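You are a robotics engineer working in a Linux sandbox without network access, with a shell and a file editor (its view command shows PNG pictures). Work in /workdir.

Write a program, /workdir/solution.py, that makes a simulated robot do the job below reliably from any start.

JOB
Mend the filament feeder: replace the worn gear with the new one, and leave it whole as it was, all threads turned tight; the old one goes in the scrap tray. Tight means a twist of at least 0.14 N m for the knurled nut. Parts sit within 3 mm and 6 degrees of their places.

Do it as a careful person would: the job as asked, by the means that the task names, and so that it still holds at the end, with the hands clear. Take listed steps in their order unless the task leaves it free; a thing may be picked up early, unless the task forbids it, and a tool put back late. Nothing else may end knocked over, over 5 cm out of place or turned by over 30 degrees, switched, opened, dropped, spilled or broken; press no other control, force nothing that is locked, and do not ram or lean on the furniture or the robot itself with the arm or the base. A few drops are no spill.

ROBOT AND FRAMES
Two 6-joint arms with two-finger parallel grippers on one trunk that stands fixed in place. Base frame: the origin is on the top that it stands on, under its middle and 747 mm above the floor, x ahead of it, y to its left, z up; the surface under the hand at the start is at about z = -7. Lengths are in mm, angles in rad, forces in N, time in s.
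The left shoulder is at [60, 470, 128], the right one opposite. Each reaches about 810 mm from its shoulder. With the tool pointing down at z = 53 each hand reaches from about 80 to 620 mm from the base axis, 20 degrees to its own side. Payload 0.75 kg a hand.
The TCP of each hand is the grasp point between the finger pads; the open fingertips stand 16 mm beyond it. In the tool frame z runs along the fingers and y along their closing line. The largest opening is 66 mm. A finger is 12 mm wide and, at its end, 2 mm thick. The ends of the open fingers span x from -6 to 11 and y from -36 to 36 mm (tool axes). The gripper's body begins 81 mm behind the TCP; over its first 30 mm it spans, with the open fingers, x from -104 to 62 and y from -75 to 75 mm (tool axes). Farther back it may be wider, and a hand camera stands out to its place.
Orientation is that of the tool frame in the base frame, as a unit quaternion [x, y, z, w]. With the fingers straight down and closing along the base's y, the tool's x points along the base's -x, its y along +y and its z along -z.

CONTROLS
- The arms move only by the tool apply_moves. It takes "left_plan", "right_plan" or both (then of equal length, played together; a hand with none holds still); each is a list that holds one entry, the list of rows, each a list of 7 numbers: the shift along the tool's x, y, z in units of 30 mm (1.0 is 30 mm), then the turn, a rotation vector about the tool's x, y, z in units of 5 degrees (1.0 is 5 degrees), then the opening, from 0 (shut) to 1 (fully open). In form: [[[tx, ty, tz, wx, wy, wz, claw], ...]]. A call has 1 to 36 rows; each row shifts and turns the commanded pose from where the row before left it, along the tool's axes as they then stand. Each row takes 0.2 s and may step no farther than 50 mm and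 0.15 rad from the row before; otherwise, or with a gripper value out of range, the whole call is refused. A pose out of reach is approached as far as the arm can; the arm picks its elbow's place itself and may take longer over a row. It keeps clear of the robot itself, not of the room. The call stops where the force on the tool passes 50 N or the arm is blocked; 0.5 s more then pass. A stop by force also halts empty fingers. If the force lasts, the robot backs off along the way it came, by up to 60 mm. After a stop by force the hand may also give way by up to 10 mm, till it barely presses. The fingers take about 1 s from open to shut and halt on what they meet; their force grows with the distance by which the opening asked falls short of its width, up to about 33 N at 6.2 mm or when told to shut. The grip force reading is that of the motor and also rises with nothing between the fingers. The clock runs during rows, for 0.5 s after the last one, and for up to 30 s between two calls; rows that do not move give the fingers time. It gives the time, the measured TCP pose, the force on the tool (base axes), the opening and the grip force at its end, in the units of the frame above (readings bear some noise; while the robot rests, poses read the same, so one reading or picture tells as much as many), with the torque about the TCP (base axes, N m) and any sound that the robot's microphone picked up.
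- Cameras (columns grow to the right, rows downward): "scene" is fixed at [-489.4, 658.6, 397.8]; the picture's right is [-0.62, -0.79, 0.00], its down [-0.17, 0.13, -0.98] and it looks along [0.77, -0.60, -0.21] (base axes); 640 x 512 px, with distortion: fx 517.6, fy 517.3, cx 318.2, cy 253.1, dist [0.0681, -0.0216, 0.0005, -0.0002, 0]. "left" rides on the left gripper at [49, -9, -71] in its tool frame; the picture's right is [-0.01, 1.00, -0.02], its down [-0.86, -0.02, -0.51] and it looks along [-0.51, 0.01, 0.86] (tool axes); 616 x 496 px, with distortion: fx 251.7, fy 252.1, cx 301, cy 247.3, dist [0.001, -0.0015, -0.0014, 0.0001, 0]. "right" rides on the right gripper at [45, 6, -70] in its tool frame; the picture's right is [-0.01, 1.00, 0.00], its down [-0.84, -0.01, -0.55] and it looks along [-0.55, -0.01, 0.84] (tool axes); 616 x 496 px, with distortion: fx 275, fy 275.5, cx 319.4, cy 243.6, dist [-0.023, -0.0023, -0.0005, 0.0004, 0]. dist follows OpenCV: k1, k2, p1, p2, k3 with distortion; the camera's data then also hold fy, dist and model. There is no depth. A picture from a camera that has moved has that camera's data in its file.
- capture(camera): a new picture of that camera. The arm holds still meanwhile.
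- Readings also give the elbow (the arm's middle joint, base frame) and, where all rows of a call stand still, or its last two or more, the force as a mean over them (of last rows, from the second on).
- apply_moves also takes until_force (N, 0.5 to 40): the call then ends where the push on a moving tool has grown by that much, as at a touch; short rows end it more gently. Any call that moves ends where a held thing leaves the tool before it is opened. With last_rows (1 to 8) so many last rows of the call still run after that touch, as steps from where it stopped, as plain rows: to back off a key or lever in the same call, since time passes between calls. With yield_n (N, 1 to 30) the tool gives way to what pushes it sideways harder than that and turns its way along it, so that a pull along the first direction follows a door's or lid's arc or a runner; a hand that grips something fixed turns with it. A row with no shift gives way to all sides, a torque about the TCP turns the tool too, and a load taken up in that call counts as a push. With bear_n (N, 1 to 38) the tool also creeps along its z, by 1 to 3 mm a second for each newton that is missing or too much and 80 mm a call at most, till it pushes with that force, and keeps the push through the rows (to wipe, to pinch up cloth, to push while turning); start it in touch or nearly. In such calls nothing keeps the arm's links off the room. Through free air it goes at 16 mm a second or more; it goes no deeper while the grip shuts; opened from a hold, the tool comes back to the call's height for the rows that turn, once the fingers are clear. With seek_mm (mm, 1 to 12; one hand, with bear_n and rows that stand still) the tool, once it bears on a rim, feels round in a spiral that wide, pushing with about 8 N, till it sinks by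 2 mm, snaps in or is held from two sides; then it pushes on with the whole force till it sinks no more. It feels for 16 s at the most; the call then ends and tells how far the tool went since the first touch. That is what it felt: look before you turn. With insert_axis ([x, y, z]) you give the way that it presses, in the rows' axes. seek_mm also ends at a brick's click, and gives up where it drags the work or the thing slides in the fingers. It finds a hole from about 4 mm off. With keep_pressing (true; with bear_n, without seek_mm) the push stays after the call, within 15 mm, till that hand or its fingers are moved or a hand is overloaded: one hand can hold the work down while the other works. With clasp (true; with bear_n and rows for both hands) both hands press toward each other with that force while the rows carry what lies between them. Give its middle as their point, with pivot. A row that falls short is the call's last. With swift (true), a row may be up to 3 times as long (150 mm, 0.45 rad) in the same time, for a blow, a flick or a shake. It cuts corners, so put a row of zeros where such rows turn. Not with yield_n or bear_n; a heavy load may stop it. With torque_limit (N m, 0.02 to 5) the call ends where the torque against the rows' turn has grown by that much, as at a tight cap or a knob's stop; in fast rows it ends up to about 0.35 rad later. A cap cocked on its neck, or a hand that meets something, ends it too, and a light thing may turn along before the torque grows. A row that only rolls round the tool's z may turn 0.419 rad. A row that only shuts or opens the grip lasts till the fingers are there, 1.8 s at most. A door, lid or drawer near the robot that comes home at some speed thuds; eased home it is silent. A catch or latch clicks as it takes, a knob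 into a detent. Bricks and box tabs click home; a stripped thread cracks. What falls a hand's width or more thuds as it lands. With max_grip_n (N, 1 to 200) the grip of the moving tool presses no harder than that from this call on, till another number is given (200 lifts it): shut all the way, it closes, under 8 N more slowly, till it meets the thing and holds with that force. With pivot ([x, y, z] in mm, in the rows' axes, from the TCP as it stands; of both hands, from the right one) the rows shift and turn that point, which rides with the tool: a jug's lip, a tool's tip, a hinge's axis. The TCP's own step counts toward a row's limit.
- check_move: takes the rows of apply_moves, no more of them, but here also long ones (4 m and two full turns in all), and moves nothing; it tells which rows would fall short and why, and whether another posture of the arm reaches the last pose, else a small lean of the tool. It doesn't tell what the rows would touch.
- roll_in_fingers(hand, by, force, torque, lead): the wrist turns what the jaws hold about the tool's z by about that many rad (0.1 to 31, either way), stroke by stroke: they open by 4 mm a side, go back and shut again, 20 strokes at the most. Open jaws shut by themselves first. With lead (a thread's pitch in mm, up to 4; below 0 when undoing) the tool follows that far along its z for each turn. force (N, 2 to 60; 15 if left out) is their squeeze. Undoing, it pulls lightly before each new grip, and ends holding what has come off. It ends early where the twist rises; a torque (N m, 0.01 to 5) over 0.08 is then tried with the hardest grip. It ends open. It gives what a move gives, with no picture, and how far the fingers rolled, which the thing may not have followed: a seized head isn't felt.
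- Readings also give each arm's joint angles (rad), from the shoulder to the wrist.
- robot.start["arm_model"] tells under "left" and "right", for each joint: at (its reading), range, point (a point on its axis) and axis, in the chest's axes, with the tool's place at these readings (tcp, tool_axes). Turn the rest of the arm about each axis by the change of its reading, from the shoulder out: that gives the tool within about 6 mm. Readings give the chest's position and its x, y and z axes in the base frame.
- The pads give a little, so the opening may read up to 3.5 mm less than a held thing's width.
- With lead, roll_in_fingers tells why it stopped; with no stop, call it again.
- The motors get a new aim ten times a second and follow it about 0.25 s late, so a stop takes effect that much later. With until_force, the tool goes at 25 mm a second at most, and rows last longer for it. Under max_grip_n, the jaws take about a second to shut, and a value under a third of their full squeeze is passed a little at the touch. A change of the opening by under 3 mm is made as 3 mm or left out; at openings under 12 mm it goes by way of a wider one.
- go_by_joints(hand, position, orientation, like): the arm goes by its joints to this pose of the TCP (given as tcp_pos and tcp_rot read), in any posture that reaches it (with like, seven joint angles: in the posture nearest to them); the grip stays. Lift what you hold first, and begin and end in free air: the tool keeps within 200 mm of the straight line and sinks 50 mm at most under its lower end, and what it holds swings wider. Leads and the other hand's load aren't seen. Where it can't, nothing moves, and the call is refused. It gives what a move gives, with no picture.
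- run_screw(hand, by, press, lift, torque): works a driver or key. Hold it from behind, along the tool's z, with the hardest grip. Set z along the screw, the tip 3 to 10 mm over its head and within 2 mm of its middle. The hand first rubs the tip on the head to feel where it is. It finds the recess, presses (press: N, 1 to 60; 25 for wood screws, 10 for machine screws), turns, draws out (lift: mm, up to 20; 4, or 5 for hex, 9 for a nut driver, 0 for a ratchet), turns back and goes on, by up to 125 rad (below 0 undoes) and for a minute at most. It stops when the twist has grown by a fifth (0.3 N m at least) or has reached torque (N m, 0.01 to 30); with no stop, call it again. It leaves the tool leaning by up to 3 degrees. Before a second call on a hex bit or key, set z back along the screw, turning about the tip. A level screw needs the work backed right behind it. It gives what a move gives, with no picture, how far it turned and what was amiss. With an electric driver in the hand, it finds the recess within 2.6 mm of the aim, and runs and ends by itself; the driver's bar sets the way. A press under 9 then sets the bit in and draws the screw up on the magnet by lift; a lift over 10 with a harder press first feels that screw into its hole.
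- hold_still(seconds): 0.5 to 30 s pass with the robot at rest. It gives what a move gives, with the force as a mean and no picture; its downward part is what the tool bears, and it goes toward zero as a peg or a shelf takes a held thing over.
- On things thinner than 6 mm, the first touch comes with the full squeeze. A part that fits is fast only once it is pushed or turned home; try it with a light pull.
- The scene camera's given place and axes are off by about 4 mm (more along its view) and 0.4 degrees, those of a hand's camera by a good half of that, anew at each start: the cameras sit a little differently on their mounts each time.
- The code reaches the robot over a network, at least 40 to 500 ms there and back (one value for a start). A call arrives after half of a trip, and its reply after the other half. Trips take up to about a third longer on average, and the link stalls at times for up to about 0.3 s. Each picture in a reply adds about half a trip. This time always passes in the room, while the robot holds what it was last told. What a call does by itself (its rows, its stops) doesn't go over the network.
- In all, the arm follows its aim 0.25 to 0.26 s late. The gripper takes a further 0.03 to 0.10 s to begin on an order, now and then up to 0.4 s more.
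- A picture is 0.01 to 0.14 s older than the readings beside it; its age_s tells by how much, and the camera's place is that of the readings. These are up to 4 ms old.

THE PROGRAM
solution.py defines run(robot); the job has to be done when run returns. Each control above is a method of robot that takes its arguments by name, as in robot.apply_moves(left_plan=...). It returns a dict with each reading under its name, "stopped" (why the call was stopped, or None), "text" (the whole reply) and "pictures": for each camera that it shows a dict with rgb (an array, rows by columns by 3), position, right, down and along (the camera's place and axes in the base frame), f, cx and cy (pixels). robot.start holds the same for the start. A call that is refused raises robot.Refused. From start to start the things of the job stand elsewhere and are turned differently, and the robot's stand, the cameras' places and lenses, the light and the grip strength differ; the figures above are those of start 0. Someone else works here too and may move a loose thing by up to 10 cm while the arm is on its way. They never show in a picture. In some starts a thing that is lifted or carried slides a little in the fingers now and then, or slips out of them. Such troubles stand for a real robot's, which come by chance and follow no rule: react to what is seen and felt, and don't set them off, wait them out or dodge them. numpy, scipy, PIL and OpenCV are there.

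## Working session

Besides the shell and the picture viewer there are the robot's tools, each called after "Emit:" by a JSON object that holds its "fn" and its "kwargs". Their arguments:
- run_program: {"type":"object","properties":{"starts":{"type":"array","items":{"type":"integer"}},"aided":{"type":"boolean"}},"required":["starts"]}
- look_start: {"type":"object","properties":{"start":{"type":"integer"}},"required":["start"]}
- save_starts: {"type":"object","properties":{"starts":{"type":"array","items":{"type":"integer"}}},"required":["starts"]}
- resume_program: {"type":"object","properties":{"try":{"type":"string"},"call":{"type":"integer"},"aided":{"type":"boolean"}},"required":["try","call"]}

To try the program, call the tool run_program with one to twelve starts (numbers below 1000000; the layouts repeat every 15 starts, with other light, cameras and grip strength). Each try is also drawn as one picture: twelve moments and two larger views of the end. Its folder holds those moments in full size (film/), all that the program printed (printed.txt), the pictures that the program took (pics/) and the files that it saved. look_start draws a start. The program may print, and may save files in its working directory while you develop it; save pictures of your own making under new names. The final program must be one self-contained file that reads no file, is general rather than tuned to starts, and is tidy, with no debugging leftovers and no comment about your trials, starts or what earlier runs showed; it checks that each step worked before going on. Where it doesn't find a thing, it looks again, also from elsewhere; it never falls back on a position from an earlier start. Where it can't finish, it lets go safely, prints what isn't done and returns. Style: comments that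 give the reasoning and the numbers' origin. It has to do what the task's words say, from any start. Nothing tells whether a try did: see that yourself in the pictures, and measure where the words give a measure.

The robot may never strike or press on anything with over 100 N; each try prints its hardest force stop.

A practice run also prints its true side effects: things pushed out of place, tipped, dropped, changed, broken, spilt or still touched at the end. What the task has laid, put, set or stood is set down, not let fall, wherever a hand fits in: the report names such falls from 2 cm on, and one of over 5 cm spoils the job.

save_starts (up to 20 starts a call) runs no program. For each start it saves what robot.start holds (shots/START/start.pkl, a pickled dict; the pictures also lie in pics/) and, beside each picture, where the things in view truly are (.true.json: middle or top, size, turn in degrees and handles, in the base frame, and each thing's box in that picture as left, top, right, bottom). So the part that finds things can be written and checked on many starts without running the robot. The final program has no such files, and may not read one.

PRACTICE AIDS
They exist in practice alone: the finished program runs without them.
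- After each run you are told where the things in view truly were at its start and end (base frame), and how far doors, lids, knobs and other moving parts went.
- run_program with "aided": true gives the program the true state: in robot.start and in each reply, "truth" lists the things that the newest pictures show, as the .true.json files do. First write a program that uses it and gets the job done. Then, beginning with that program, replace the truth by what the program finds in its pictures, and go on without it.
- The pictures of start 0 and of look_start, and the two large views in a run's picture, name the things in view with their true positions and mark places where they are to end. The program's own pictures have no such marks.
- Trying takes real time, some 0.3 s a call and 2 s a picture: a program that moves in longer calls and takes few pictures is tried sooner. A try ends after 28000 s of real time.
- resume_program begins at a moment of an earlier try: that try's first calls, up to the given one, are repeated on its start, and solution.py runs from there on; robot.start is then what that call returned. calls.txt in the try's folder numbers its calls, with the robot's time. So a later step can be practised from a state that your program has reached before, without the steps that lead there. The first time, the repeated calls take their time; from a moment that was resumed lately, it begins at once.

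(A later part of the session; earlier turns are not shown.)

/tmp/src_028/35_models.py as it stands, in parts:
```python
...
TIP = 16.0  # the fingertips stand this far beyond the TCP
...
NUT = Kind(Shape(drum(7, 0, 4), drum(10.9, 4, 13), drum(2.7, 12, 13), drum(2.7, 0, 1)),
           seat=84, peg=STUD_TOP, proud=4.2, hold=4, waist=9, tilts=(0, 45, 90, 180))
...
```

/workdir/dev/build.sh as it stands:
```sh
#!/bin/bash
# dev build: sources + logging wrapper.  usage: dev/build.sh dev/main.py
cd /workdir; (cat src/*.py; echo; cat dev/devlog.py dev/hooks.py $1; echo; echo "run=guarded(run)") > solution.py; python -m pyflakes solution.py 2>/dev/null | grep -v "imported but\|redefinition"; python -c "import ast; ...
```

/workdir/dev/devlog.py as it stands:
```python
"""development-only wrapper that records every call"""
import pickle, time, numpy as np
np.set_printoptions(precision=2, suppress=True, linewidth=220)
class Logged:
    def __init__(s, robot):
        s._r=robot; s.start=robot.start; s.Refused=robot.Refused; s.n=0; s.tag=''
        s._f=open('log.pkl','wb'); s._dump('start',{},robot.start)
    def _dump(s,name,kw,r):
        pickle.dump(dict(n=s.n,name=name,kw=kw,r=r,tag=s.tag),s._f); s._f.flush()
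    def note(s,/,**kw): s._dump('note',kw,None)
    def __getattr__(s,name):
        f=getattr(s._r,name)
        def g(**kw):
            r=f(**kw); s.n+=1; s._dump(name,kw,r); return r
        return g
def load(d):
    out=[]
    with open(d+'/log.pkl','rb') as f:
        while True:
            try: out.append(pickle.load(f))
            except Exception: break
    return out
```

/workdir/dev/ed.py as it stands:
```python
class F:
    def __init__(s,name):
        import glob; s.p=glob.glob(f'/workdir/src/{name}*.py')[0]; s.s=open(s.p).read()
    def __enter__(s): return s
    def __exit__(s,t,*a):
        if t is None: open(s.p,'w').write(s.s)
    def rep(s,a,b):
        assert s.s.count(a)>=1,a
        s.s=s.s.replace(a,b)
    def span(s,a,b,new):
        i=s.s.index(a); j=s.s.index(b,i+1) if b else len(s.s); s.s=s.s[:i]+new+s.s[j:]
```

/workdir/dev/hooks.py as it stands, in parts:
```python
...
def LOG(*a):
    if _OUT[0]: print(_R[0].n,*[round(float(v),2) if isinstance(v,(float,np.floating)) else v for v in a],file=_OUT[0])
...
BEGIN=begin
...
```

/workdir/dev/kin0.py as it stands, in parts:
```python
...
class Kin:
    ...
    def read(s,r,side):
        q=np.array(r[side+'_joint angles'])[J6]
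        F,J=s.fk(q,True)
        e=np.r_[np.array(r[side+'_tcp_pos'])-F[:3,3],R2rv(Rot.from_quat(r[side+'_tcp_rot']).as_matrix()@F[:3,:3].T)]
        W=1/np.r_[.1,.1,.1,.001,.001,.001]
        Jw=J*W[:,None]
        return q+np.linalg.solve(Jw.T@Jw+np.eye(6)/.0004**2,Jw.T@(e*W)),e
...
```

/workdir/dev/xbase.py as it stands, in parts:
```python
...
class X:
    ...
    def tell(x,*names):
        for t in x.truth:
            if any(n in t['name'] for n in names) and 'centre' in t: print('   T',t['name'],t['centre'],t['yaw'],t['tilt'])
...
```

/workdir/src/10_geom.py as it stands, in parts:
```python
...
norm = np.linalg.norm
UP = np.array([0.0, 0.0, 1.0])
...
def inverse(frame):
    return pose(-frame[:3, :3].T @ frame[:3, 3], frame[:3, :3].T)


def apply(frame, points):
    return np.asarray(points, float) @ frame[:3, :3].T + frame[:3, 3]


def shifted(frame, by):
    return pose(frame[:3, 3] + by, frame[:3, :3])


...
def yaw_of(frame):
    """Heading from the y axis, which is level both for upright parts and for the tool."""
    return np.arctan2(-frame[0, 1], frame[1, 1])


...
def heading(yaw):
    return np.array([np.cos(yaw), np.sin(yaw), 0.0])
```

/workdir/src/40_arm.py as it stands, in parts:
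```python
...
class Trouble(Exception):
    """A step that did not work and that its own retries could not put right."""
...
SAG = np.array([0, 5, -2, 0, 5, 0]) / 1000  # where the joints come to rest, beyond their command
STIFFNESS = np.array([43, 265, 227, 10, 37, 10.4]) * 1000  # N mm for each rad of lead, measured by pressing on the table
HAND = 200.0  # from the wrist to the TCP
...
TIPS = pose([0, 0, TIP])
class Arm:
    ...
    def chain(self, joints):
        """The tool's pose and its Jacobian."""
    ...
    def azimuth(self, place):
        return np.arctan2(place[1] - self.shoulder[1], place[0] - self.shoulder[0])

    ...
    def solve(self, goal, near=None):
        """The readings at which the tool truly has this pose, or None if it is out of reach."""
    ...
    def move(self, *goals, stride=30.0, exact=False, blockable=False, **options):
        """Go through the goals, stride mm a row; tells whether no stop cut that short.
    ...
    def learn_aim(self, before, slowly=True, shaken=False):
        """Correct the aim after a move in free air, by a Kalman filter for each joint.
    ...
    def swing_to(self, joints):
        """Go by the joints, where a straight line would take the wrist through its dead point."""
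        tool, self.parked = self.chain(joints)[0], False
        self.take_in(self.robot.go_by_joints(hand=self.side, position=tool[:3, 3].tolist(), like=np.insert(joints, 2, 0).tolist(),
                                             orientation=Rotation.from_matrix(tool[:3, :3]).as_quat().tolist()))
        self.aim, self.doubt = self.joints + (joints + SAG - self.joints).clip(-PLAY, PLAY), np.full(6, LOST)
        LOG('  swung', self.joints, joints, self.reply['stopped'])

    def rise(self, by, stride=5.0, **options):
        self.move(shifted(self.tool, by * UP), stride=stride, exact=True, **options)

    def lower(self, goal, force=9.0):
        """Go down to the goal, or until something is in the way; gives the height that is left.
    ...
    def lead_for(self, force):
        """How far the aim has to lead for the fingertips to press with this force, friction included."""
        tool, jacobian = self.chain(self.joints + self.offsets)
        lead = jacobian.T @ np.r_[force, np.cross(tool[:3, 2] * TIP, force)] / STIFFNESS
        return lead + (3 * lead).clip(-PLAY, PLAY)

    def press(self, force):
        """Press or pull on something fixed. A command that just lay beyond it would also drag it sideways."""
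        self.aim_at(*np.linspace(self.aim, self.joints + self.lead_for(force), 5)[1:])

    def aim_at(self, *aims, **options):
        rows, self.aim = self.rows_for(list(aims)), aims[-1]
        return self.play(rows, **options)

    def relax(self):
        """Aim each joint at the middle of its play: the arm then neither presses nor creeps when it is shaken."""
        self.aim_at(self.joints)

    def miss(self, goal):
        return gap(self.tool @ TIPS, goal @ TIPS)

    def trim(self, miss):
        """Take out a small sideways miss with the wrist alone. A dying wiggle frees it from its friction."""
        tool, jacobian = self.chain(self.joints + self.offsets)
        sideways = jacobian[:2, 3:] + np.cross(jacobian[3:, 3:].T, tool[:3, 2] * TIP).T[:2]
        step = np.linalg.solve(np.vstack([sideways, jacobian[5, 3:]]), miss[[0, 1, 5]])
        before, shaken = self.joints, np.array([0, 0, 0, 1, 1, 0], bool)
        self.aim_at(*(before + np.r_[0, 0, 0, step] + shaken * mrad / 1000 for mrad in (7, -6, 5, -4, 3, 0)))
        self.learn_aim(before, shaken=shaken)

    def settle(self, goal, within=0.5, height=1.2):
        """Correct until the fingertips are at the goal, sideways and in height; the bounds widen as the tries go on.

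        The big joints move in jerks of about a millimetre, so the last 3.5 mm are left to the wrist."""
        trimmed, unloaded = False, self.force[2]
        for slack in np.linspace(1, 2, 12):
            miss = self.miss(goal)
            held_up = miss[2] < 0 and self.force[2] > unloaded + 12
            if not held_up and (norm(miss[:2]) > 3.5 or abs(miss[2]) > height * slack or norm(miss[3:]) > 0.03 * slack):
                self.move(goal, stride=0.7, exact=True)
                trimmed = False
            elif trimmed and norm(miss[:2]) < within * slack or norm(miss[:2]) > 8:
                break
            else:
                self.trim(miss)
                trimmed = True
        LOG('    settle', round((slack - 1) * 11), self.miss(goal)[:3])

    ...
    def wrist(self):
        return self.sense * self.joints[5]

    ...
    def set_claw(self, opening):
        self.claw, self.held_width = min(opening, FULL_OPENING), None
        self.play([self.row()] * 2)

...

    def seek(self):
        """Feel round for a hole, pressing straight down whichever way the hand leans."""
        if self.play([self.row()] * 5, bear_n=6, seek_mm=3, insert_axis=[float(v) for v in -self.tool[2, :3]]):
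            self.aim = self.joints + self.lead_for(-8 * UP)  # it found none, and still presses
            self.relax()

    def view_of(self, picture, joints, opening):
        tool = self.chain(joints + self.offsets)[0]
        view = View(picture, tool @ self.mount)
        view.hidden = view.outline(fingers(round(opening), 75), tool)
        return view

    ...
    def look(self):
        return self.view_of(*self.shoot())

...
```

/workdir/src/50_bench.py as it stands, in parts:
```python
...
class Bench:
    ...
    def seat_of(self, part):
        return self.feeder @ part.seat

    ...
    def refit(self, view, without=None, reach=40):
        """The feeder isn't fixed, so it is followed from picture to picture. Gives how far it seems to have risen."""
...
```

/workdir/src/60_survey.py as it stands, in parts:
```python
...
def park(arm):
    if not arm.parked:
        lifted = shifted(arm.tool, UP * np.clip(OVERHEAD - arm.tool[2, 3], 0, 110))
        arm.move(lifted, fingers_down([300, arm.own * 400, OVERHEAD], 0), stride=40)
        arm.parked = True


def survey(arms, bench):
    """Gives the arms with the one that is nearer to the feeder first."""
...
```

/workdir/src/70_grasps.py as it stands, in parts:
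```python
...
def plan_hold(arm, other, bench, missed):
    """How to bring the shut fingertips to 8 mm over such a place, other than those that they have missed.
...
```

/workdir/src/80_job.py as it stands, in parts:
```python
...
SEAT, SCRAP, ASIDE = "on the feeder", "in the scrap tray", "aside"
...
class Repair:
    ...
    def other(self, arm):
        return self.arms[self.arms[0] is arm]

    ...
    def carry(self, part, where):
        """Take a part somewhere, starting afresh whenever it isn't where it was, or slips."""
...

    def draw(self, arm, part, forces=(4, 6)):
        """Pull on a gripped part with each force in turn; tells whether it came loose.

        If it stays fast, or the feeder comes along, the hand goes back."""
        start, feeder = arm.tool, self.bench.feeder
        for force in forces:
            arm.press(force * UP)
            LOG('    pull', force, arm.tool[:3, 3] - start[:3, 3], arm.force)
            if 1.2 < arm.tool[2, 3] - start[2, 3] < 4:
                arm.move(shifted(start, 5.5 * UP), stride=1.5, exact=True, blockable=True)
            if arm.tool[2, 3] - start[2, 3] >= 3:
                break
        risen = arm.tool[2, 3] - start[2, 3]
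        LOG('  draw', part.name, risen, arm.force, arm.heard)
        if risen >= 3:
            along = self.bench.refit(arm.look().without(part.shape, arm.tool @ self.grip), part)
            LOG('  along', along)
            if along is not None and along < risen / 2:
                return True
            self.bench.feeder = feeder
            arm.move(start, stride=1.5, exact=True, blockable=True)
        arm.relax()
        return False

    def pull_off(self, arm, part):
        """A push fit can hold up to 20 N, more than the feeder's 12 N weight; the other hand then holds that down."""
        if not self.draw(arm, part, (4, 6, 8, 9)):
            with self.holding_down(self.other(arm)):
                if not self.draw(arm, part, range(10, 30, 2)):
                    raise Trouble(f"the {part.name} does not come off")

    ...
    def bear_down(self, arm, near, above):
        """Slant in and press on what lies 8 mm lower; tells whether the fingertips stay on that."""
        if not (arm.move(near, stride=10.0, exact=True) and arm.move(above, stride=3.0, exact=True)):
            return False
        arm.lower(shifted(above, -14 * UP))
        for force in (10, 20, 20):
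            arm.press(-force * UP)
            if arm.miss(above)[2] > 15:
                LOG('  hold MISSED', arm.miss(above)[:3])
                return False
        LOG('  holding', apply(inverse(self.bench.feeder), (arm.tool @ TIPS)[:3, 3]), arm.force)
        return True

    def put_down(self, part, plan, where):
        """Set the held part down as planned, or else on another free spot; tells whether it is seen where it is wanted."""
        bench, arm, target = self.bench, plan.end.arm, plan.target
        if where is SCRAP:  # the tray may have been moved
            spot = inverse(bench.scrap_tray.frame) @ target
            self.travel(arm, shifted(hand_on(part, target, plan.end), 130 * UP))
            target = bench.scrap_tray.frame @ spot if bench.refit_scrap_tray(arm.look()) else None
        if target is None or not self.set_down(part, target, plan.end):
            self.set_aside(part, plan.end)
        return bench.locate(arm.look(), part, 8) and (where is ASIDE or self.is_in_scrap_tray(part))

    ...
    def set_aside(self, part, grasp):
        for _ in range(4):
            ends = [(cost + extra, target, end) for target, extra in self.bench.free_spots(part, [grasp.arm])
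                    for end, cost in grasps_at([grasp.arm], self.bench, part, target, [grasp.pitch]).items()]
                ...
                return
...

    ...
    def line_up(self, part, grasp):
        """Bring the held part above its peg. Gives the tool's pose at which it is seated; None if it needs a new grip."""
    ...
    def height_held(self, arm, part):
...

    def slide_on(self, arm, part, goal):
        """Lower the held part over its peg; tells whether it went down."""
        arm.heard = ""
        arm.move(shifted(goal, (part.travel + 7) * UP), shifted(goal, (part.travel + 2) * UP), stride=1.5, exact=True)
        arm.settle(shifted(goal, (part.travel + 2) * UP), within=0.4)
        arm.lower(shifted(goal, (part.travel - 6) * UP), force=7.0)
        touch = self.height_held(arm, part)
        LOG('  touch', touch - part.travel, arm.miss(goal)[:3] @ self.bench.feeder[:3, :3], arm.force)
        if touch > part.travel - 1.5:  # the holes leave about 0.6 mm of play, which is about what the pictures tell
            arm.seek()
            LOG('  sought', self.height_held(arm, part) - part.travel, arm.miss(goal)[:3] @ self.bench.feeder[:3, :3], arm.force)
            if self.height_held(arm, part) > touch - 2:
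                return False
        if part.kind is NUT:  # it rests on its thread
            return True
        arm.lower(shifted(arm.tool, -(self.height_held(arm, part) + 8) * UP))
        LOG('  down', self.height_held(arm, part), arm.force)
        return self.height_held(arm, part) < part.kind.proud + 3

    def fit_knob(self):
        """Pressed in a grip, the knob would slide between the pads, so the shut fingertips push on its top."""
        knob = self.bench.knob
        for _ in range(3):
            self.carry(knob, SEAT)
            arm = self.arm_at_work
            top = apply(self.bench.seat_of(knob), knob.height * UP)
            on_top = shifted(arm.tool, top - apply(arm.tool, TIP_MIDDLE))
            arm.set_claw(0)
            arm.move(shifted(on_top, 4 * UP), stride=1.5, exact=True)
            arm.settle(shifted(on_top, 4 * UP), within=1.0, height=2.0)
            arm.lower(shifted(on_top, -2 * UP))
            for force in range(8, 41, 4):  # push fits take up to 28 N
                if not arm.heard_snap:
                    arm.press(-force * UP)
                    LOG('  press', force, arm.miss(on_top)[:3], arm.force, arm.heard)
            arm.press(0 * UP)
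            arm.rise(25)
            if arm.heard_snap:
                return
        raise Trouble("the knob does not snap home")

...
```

```bash
cd /workdir && cat > /tmp/e.py <<'E'
exec(open('dev/ed.py').read())
with F('40') as f:
    f.rep("STIFFNESS = np.array([43, 265, 227, 10, 37, 10.4]) * 1000  # N mm for each rad of lead, measured by pressing on the table",
          "STIFFNESS = np.array([100, 310, 305, 55, 107, 10]) * 1000  # N mm for each rad of lead, measured by pressing on the table")
    f.span("    def press(self, force):","    def aim_at(",'''    def press(self, force, at=None):
        """Press or pull on something fixed, where the fingertips are or else at the given pose's place.

        A command that just lay beyond the thing would also drag it sideways."""
        back = np.zeros(6) if at is None else np.linalg.solve(self.chain(self.joints)[1], self.miss(at) * [1, 1, 0, 0, 0, 0])
        self.aim_at(*np.linspace(self.aim, self.joints + back + self.lead_for(force), 5)[1:])

''')
    f.span("    def trim(self, miss):","    def settle(",'''    def wrist_step(self, x, y, yaw):
        """The step of the joints that shifts and turns the fingertips by this little, using the wrist alone."""
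        tool, jacobian = self.chain(self.joints + self.offsets)
        sideways = jacobian[:2, 3:] + np.cross(jacobian[3:, 3:].T, tool[:3, 2] * TIP).T[:2]
        return np.r_[0, 0, 0, np.linalg.solve(np.vstack([sideways, jacobian[5, 3:]]), [x, y, yaw])]

    def trim(self, miss):
        """Take out a small sideways miss with the wrist. A dying wiggle frees it from its friction."""
        before, step, shaken = self.joints, self.wrist_step(*miss[[0, 1, 5]]), np.array([0, 0, 0, 1, 1, 0], bool)
        self.aim_at(*(before + step + shaken * mrad / 1000 for mrad in (7, -6, 5, -4, 3, 0)))
        self.learn_aim(before, shaken=shaken)

''')
    f.span("    def seek(self):","    def view_of(",'''    def seek(self, goal):
        """Feel for a hole: press lightly while the wrist draws growing rings round the goal. Tells whether the hand sank."""
        height, angles = self.tool[2, 3], np.linspace(0, 2 * np.pi, 13)
        middle = self.joints + self.wrist_step(*self.miss(goal)[[0, 1, 5]]) + self.lead_for(-5 * UP)
        ring = np.array([self.wrist_step(np.cos(angle), np.sin(angle), np.sin(3 * angle) / 100) for angle in angles])
        for radius in (1.0, 1.8, 2.6, 3.4):  # rubbing, the part trails the ring by a millimetre or so
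            self.aim_at(middle, *(middle + radius * ring), middle)
            LOG('    ring', radius, height - self.tool[2, 3], self.miss(goal)[:2], self.force)
            if height - self.tool[2, 3] > 1.5:
                return True
        return False

''')
with F('80') as f:
    f.rep("forces=(4, 6)):","forces=(5, 8)):")
    f.span("        if not self.draw(arm, part, (4, 6, 8, 9)):","    def put_down(",'''        if self.draw(arm, part, (5, 8, 10, 11)):
            return
        for load in (15, 25):
            with self.holding_down(self.other(arm), load):
                if self.draw(arm, part, range(13, 37, 3)):
                    return
        raise Trouble(f"the {part.name} does not come off")

    @contextlib.contextmanager
    def holding_down(self, arm, load=15):
        """For the time being, this hand presses the feeder on the table with so many newtons."""
        at_rest, missed = arm.joints, []
        arm.set_claw(0)
        for _ in range(3):
            hold, descent, (far, _, near, above) = plan_hold(arm, self.other(arm), self.bench, missed)
            arm.swing_to(descent[0])
            came_down = np.abs(arm.joints - descent[0]).max() < 0.05 and arm.aim_at(*np.linspace(*descent[[0, -1]], 17)[1:])
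            try:
                if came_down and self.bear_down(arm, near, above, load):
                    yield
                    return
            finally:
                if came_down:
                    arm.press(0 * UP)
                    arm.rise(8, stride=3.0)
                    arm.move(far, stride=10.0, exact=True)
                arm.aim_at(*np.linspace(arm.joints, descent[0], 7)[1:])
                arm.swing_to(at_rest)
                park(arm)
            missed.append(hold)
            self.bench.refit(self.other(arm).look())
        raise Trouble("the feeder could not be held down")

    def bear_down(self, arm, near, above, load):
        """Slant in and press on what lies 8 mm lower; tells whether the fingertips stay on that.

        The soft arm is a spring that would shoot them down if they slid off, so they are watched as the load grows."""
        if not (arm.move(near, stride=10.0, exact=True) and arm.move(above, stride=3.0, exact=True)):
            return False
        arm.move(shifted(above, -11 * UP), stride=2.0, exact=True, blockable=True)
        for force in range(5, load + 1, 5):
            arm.press(-force * UP, above)
            LOG('    bear', force, arm.miss(above)[:3], arm.force)
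            if arm.miss(above)[2] > 15 or norm(arm.miss(above)[:2]) > 5:
                LOG('  hold MISSED', arm.miss(above)[:3])
                return False
        LOG('  holding', apply(inverse(self.bench.feeder), (arm.tool @ TIPS)[:3, 3]), arm.force)
        return True

''')
    f.span("        arm.lower(shifted(goal, (part.travel - 6) * UP), force=7.0)","    def fit_knob(",'''        arm.move(shifted(arm.tool, (part.travel - 4.5 - self.height_held(arm, part)) * UP), stride=1.5, exact=True, blockable=True)
        LOG('  touch', self.height_held(arm, part) - part.travel, arm.miss(goal)[:3] @ self.bench.feeder[:3, :3], arm.force)
        # The holes leave about 0.6 mm of play, which is about what the pictures tell.
        if self.height_held(arm, part) > part.travel - 1.5 and not arm.seek(goal):
            return False
        if part.kind is NUT:  # it comes to rest on its thread
            return True
        arm.lower(shifted(arm.tool, -(self.height_held(arm, part) + 8) * UP))
        LOG('  down', self.height_held(arm, part), arm.force)
        return self.height_held(arm, part) < part.kind.proud + 3

''')
    f.rep("for force in range(8, 41, 4):  # push","for force in range(10, 46, 5):  # push")
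    f.rep("""                    arm.press(-force * UP)
                    LOG('  press'""","""                    arm.press(-force * UP, on_top)
                    LOG('  press'""")
E
python /tmp/e.py; grep -n "CHECKPOINT" runs/029_start104/out.txt | tr '\n' ' '; echo; grep -n -A12 "hold " runs/029_start110/out.txt | cut -c1-200 | head -60; ls runs/029_start110/*.pkl
```

```text
5:55 CHECKPOINT 11 36:110 CHECKPOINT 10 83:193 CHECKPOINT 9 122:265 CHECKPOINT 8 139:295 CHECKPOINT 7 158:328 CHECKPOINT 6 178:382 CHECKPOINT 5 192:406 CHECKPOINT 4 252:523 CHECKPOINT 3 311:637 CHECKPOINT 2 343:715 CHECKPOINT 1 351:721 CHECKPOINT 0 
19:72   hold 10.47 (36, 20, 54) [ 1.28  0.42  2.15 -0.74 -0.74  1.98] 2.45
20-73   swung [ 0.92 -0.44  2.61 -1.16 -0.88  2.15] [ 0.92 -0.45  2.61 -1.16 -0.89  2.15] None
21-81     ! left stopped in row 4 (left hand): the force on the tool passed its limit at 123 N (the readings are from after the {}
22:81   hold MISSED [ 11.49 -21.19  40.37]
23-86   swung [ 0.23 -0.34  1.67 -0.02  1.85  0.29] [ 0.23 -0.34  1.65 -0.02  1.85  0.29] None
24-88   refit 0.68 [121.67 -94.54  -4.06] 63.36
25:88   hold 18.09 (36, -20, 54) [ 1.12  0.5   1.88 -1.43 -0.77  2.45] 0.02
26-89   swung [ 0.75 -0.23  2.15 -1.76 -1.04  2.55] [ 0.75 -0.25  2.15 -1.76 -1.04  2.56] None
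27-96   holding [ 36.46 -18.57  55.19] [  0.7 -12.1  36.2]
28-97     pull 10 [ 0.22 -0.29 -0.01] [ -0.5  -2.6 -11.6]
29-98     ! right  {'heard': 'pop'}
30-98     pull 12 [0.46 0.38 4.4 ] [-1.5 -1.4 -5. ]
31-98   draw knob 4.4 [-1.5 -1.4 -5. ] pop
32-99   refit 0.7 [122.   -94.61  -4.18] 63.49
33-99   along -0.12
34-104   swung [ 0.24 -0.34  1.67 -0.03  1.85  0.29] [ 0.23 -0.34  1.65 -0.02  1.85  0.29] None
35-111   in hand knob 0.01 0.57 [ 0.06 -0.06  3.94 -0.03  0.12 -0.  ] [ 2.55 -0.05 21.55]
36-111   in hand knob 0.2 0.69 [ 0.    0.02  4.02  0.13  3.32 -0.03] [ 2.8   0.01 21.6 ]
37-114   set down -0.16 [ 0.5 -0.2  1.1]
runs/029_start110/ck118.pkl
runs/029_start110/ck225.pkl
runs/029_start110/ck301.pkl
runs/029_start110/ck326.pkl
runs/029_start110/ck360.pkl
runs/029_start110/ck383.pkl
runs/029_start110/ck407.pkl
runs/029_start110/ck531.pkl
runs/029_start110/ck55.pkl
runs/029_start110/ck693.pkl
runs/029_start110/ck732.pkl
runs/029_start110/ck738.pkl
runs/029_start110/log.pkl
```

```bash
cd /workdir && grep -c "holding" runs/029_*/out.txt runs/028_*/out.txt | tr '\n' ' '; cat > dev/exp_s.py <<'E'
def run(robot):
    robot=BEGIN(robot); rp=Repair(robot); rp.survey(); b=rp.bench
    rp.carry(b.knob,ASIDE); nut=b.nuts[0]; rp.carry(nut,ASIDE)
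    def put_on(part,grasp):
        arm=grasp.arm
        if part.kind is NUT: grasp=grasp._replace(turn=arm.azimuth(b.seat_of(part)[:3,3])+2.5-yaw_of(b.feeder))
        for k,r in enumerate((0,1,1,1.5,1.5,2,2)):
            goal=rp.line_up(part,grasp)
            if goal is None: LOG('NOGOAL'); break
            LOG('--- offset',part.name,r,b.feeder[:3,3],np.degrees(yaw_of(b.feeder)))
            ok=rp.slide_on(arm,part,shifted(goal,r*heading(k*2.4)))
            LOG('RESULT',ok,rp.height_held(arm,part)-part.travel,arm.miss(goal)[:2],arm.force)
            arm.relax()
            arm.rise(part.travel+12-rp.height_held(arm,part),stride=3.0)
        rp.set_aside(part,grasp); return True
    rp.put_on=put_on
    rp.carry(nut,SEAT); rp.carry(b.knob,SEAT)
    del rp.put_on
    rp.fit_knob()
E
dev/build.sh dev/exp_s.py
```

```text
runs/029_start100/out.txt:0 runs/029_start101/out.txt:1 runs/029_start102/out.txt:1 runs/029_start103/out.txt:1 runs/029_start104/out.txt:1 runs/029_start105/out.txt:1 runs/029_start106/out.txt:1 runs/029_start107/out.txt:0 runs/029_start108/out.txt:1 runs/029_start109/out.txt:0 runs/029_start110/out.txt:1 runs/029_start113/out.txt:1 runs/028_start0/out.txt:0 runs/028_start10/out.txt:1 runs/028_start11/out.txt:1 runs/028_start13/out.txt:1 runs/028_start14/out.txt:1 runs/028_start2/out.txt:1 runs/028_start4/out.txt:3 runs/028_start6/out.txt:1 
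```

Emit:
{"fn": "run_program", "kwargs": {"starts": [110,104,105,108,113,102], "aided": true}}

```text
start 110: the program ran to its end; ended at 797 s after 407 calls; force stops 0; side effects: none; picture: runs/032_start110/film.png
truly, at the start (base frame, mm): feeder body middle [124.0, -91.0, 46.0], turned 64.0 degrees; idler bearing middle [116.0, -107.0, 58.0], turned 64.0 degrees; feeder cover middle [124.0, -91.0, 77.0], turned 64.0 degrees; knurled nut middle [107.0, -124.0, 88.0], turned 173.0 degrees; knurled nut middle [140.0, -57.0, 87.0], turned 64.0 degrees; feed knob middle [125.0, -89.0, 91.0], turned 64.0 degrees; worn gear middle [125.0, -89.0, 61.0], turned 64.0 degrees; scrap tray top [231.0, 27.0, 3.0], turned 49.0 degrees; toy crab middle [326.0, 383.0, 11.0], turned 172.0 degrees; clicker case middle [417.0, 273.0, 9.0], turned 109.0 degrees
truly, at the end (base frame, mm): feeder body middle [124.0, -91.0, 46.0], turned 63.0 degrees; idler bearing middle [116.0, -107.0, 58.0], turned 63.0 degrees; feeder cover middle [124.0, -91.0, 77.0], turned 63.0 degrees; knurled nut middle [108.0, -124.0, 88.0], turned 172.0 degrees; knurled nut middle [245.0, -177.0, 5.0], turned -142.0 degrees; feed knob middle [125.0, -89.0, 91.0], turned 62.0 degrees; worn gear middle [125.0, -89.0, 61.0], turned 64.0 degrees; scrap tray top [231.0, 27.0, 3.0], turned 49.0 degrees; scrap tray middle [231.0, 27.0, 9.0], turned 49.0 degrees; parts tray middle [-68.0, -170.0, 3.0], turned 56.0 degrees; toy crab middle [326.0, 383.0, 11.0], turned 172.0 degrees; clicker case middle [417.0, 273.0, 9.0], turned 109.0 degrees; leaflet middle [-224.0, 33.0, 131.0], turned 57.0 degrees

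start 104: the program ran to its end; ended at 730 s after 426 calls; force stops 0; side effects: none; picture: runs/032_start104/film.png
truly, at the start (base frame, mm): feeder body middle [130.0, 58.0, 44.0], turned 78.0 degrees; new gear middle [157.0, -90.0, 13.0], turned -98.0 degrees; feeder cover middle [130.0, 58.0, 74.0], turned 78.0 degrees; knurled nut middle [122.0, 23.0, 84.0], turned -127.0 degrees; knurled nut middle [137.0, 92.0, 84.0], turned -19.0 degrees; feed knob middle [130.0, 60.0, 87.0], turned 78.0 degrees; scrap tray top [197.0, 280.0, 3.0], turned 94.0 degrees; clicker case middle [325.0, 522.0, 10.0], turned -172.0 degrees; scrap tray middle [197.0, 280.0, 9.0], turned 94.0 degrees; toy crab middle [147.0, 600.0, 11.0], turned 122.0 degrees
truly, at the end (base frame, mm): feeder body middle [128.0, 65.0, 44.0], turned 81.0 degrees; new gear middle [157.0, -90.0, 13.0], turned -98.0 degrees; feeder cover middle [128.0, 66.0, 74.0], turned 81.0 degrees; knurled nut middle [123.0, 30.0, 84.0], turned -124.0 degrees; knurled nut middle [277.0, 64.0, 5.0], turned -82.0 degrees; feed knob middle [128.0, 67.0, 87.0], turned 80.0 degrees; scrap tray top [197.0, 280.0, 3.0], turned 94.0 degrees; parts tray middle [105.0, -137.0, 4.0], turned 81.0 degrees; scrap tray middle [197.0, 280.0, 9.0], turned 94.0 degrees; leaflet middle [-165.0, 107.0, 132.0], turned 88.0 degrees

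start 105: the program ran to its end; ended at 756 s after 404 calls; force stops 0; side effects: none; picture: runs/032_start105/film.png
truly, at the start (base frame, mm): feeder body middle [145.0, -91.0, 40.0], turned -42.0 degrees; idler bearing middle [131.0, -79.0, 52.0], turned -42.0 degrees; new gear middle [249.0, 65.0, 6.0], turned 90.0 degrees; feeder cover middle [145.0, -91.0, 71.0], turned -42.0 degrees; knurled nut middle [117.0, -66.0, 82.0], turned 49.0 degrees; knurled nut middle [173.0, -117.0, 83.0], turned 80.0 degrees; feed knob middle [146.0, -93.0, 85.0], turned -42.0 degrees; worn gear middle [146.0, -93.0, 56.0], turned -42.0 degrees; scrap tray top [232.0, -267.0, -3.0], turned -109.0 degrees; scrap tray middle [232.0, -267.0, 3.0], turned -109.0 degrees; toy crab middle [264.0, -610.0, 4.0], turned -18.0 degrees; clicker case middle [155.0, -606.0, 3.0], turned 39.0 degrees; leaflet middle [517.0, -178.0, 125.0], turned -84.0 degrees; parts tray middle [286.0, 99.0, -2.0], turned -87.0 degrees
truly, at the end (base frame, mm): feeder body middle [142.0, -109.0, 40.0], turned -46.0 degrees; idler bearing middle [129.0, -96.0, 52.0], turned -46.0 degrees; new gear middle [249.0, 65.0, 6.0], turned 90.0 degrees; feeder cover middle [141.0, -108.0, 71.0], turned -46.0 degrees; knurled nut middle [116.0, -82.0, 82.0], turned 45.0 degrees; knurled nut middle [292.0, -79.0, -1.0], turned 25.0 degrees; feed knob middle [143.0, -110.0, 85.0], turned -47.0 degrees; worn gear middle [143.0, -110.0, 56.0], turned -46.0 degrees; scrap tray top [232.0, -267.0, -3.0], turned -109.0 degrees; scrap tray middle [232.0, -267.0, 3.0], turned -109.0 degrees; parts tray middle [286.0, 99.0, -2.0], turned -87.0 degrees; leaflet middle [517.0, -178.0, 125.0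], turned -84.0 degrees

start 108: the program ran to its end; ended at 1232 s after 669 calls; force stops 0; side effects: none; picture: runs/032_start108/film.png
truly, at the start (base frame, mm): feeder body middle [169.0, 3.0, 42.0], turned -19.0 degrees; idler bearing middle [152.0, 9.0, 54.0], turned -19.0 degrees; new gear middle [200.0, 222.0, 8.0], turned -145.0 degrees; feeder cover middle [169.0, 3.0, 74.0], turned -19.0 degrees; knurled nut middle [133.0, 15.0, 84.0], turned -19.0 degrees; knurled nut middle [205.0, -9.0, 85.0], turned 153.0 degrees; feed knob middle [171.0, 3.0, 88.0], turned -19.0 degrees; worn gear middle [171.0, 3.0, 58.0], turned -19.0 degrees; scrap tray top [219.0, -164.0, -1.0], turned -101.0 degrees; parts tray middle [259.0, 258.0, -1.0], turned -89.0 degrees; scrap tray middle [219.0, -164.0, 5.0], turned -101.0 degrees; leaflet middle [523.0, 63.0, 127.0], turned -75.0 degrees; toy crab middle [425.0, -395.0, 6.0], turned 42.0 degrees
truly, at the end (base frame, mm): feeder body middle [182.0, -4.0, 42.0], turned -23.0 degrees; idler bearing middle [165.0, 3.0, 54.0], turned -23.0 degrees; new gear middle [200.0, 222.0, 8.0], turned -145.0 degrees; feeder cover middle [182.0, -4.0, 74.0], turned -23.0 degrees; knurled nut middle [147.0, 10.0, 84.0], turned -23.0 degrees; knurled nut middle [316.0, -70.0, 1.0], turned -54.0 degrees; feed knob middle [184.0, -5.0, 88.0], turned -38.0 degrees; worn gear middle [184.0, -5.0, 58.0], turned -23.0 degrees; scrap tray top [219.0, -164.0, -1.0], turned -101.0 degrees; scrap tray middle [219.0, -164.0, 5.0], turned -101.0 degrees; clicker case middle [292.0, -438.0, 5.0], turned -29.0 degrees; parts tray middle [259.0, 258.0, -1.0], turned -89.0 degrees; toy crab middle [425.0, -395.0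, 6.0], turned 42.0 degrees; leaflet middle [523.0, 63.0, 127.0], turned -75.0 degrees

start 113: the program ran to its end; ended at 823 s after 434 calls; force stops 0; side effects: none; picture: runs/032_start113/film.png
truly, at the start (base frame, mm): feeder body middle [134.0, -70.0, 38.0], turned 10.0 degrees; idler bearing middle [117.0, -73.0, 49.0], turned 10.0 degrees; new gear middle [-3.0, -173.0, 5.0], turned -91.0 degrees; feeder cover middle [134.0, -70.0, 68.0], turned 10.0 degrees; knurled nut middle [98.0, -76.0, 78.0], turned 10.0 degrees; knurled nut middle [170.0, -64.0, 79.0], turned 108.0 degrees; feed knob middle [136.0, -70.0, 81.0], turned 10.0 degrees; worn gear middle [136.0, -70.0, 53.0], turned 10.0 degrees; scrap tray top [252.0, 13.0, -5.0], turned 28.0 degrees; toy crab middle [390.0, 381.0, 3.0], turned 80.0 degrees; clicker case middle [485.0, 311.0, 2.0], turned 128.0 degrees
truly, at the end (base frame, mm): feeder body middle [129.0, -93.0, 38.0], turned 6.0 degrees; idler bearing middle [112.0, -94.0, 49.0], turned 6.0 degrees; new gear middle [-3.0, -173.0, 5.0], turned -91.0 degrees; feeder cover middle [129.0, -93.0, 68.0], turned 6.0 degrees; knurled nut middle [93.0, -96.0, 78.0], turned 6.0 degrees; knurled nut middle [240.0, -185.0, -3.0], turned -54.0 degrees; feed knob middle [131.0, -92.0, 81.0], turned 6.0 degrees; worn gear middle [132.0, -92.0, 53.0], turned 6.0 degrees; scrap tray top [252.0, 13.0, -5.0], turned 28.0 degrees; scrap tray middle [252.0, 13.0, 0.0], turned 28.0 degrees; parts tray middle [-48.0, -179.0, -4.0], turned 61.0 degrees; toy crab middle [390.0, 381.0, 3.0], turned 80.0 degrees; leaflet middle [-167.0, 98.0, 124.0], turned 44.0 degrees; clicker case middle [485.0, 311.0, 2.0], turned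 128.0 degrees

start 102: the program ran to its end; ended at 830 s after 458 calls; force stops 0; side effects: none; picture: runs/032_start102/film.png
truly, at the start (base frame, mm): feeder body middle [321.0, -99.0, 44.0], turned -107.0 degrees; idler bearing middle [326.0, -83.0, 54.0], turned -107.0 degrees; new gear middle [260.0, 85.0, 12.0], turned -135.0 degrees; feeder cover middle [321.0, -99.0, 73.0], turned -107.0 degrees; knurled nut middle [331.0, -66.0, 84.0], turned 114.0 degrees; knurled nut middle [311.0, -133.0, 83.0], turned -111.0 degrees; feed knob middle [320.0, -101.0, 86.0], turned -107.0 degrees; worn gear middle [320.0, -101.0, 58.0], turned -107.0 degrees; scrap tray top [194.0, -228.0, 2.0], turned -85.0 degrees; parts tray middle [283.0, 127.0, 4.0], turned -78.0 degrees; scrap tray middle [194.0, -228.0, 8.0], turned -85.0 degrees; leaflet middle [581.0, -192.0, 131.0], turned -91.0 degrees; toy crab middle [338.0, -551.0, 10.0], turned 6.0 degrees
truly, at the end (base frame, mm): feeder body middle [309.0, -116.0, 44.0], turned -108.0 degrees; idler bearing middle [314.0, -99.0, 54.0], turned -108.0 degrees; new gear middle [260.0, 85.0, 12.0], turned -135.0 degrees; feeder cover middle [310.0, -115.0, 73.0], turned -108.0 degrees; knurled nut middle [320.0, -82.0, 84.0], turned 113.0 degrees; knurled nut middle [385.0, -239.0, 5.0], turned 112.0 degrees; feed knob middle [309.0, -117.0, 86.0], turned -105.0 degrees; worn gear middle [309.0, -117.0, 58.0], turned -108.0 degrees; scrap tray top [194.0, -228.0, 2.0], turned -85.0 degrees; scrap tray middle [194.0, -228.0, 8.0], turned -85.0 degrees; leaflet middle [581.0, -192.0, 131.0], turned -91.0 degrees; parts tray middle [283.0, 127.0, 4.0], turned -78.0 degrees
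```

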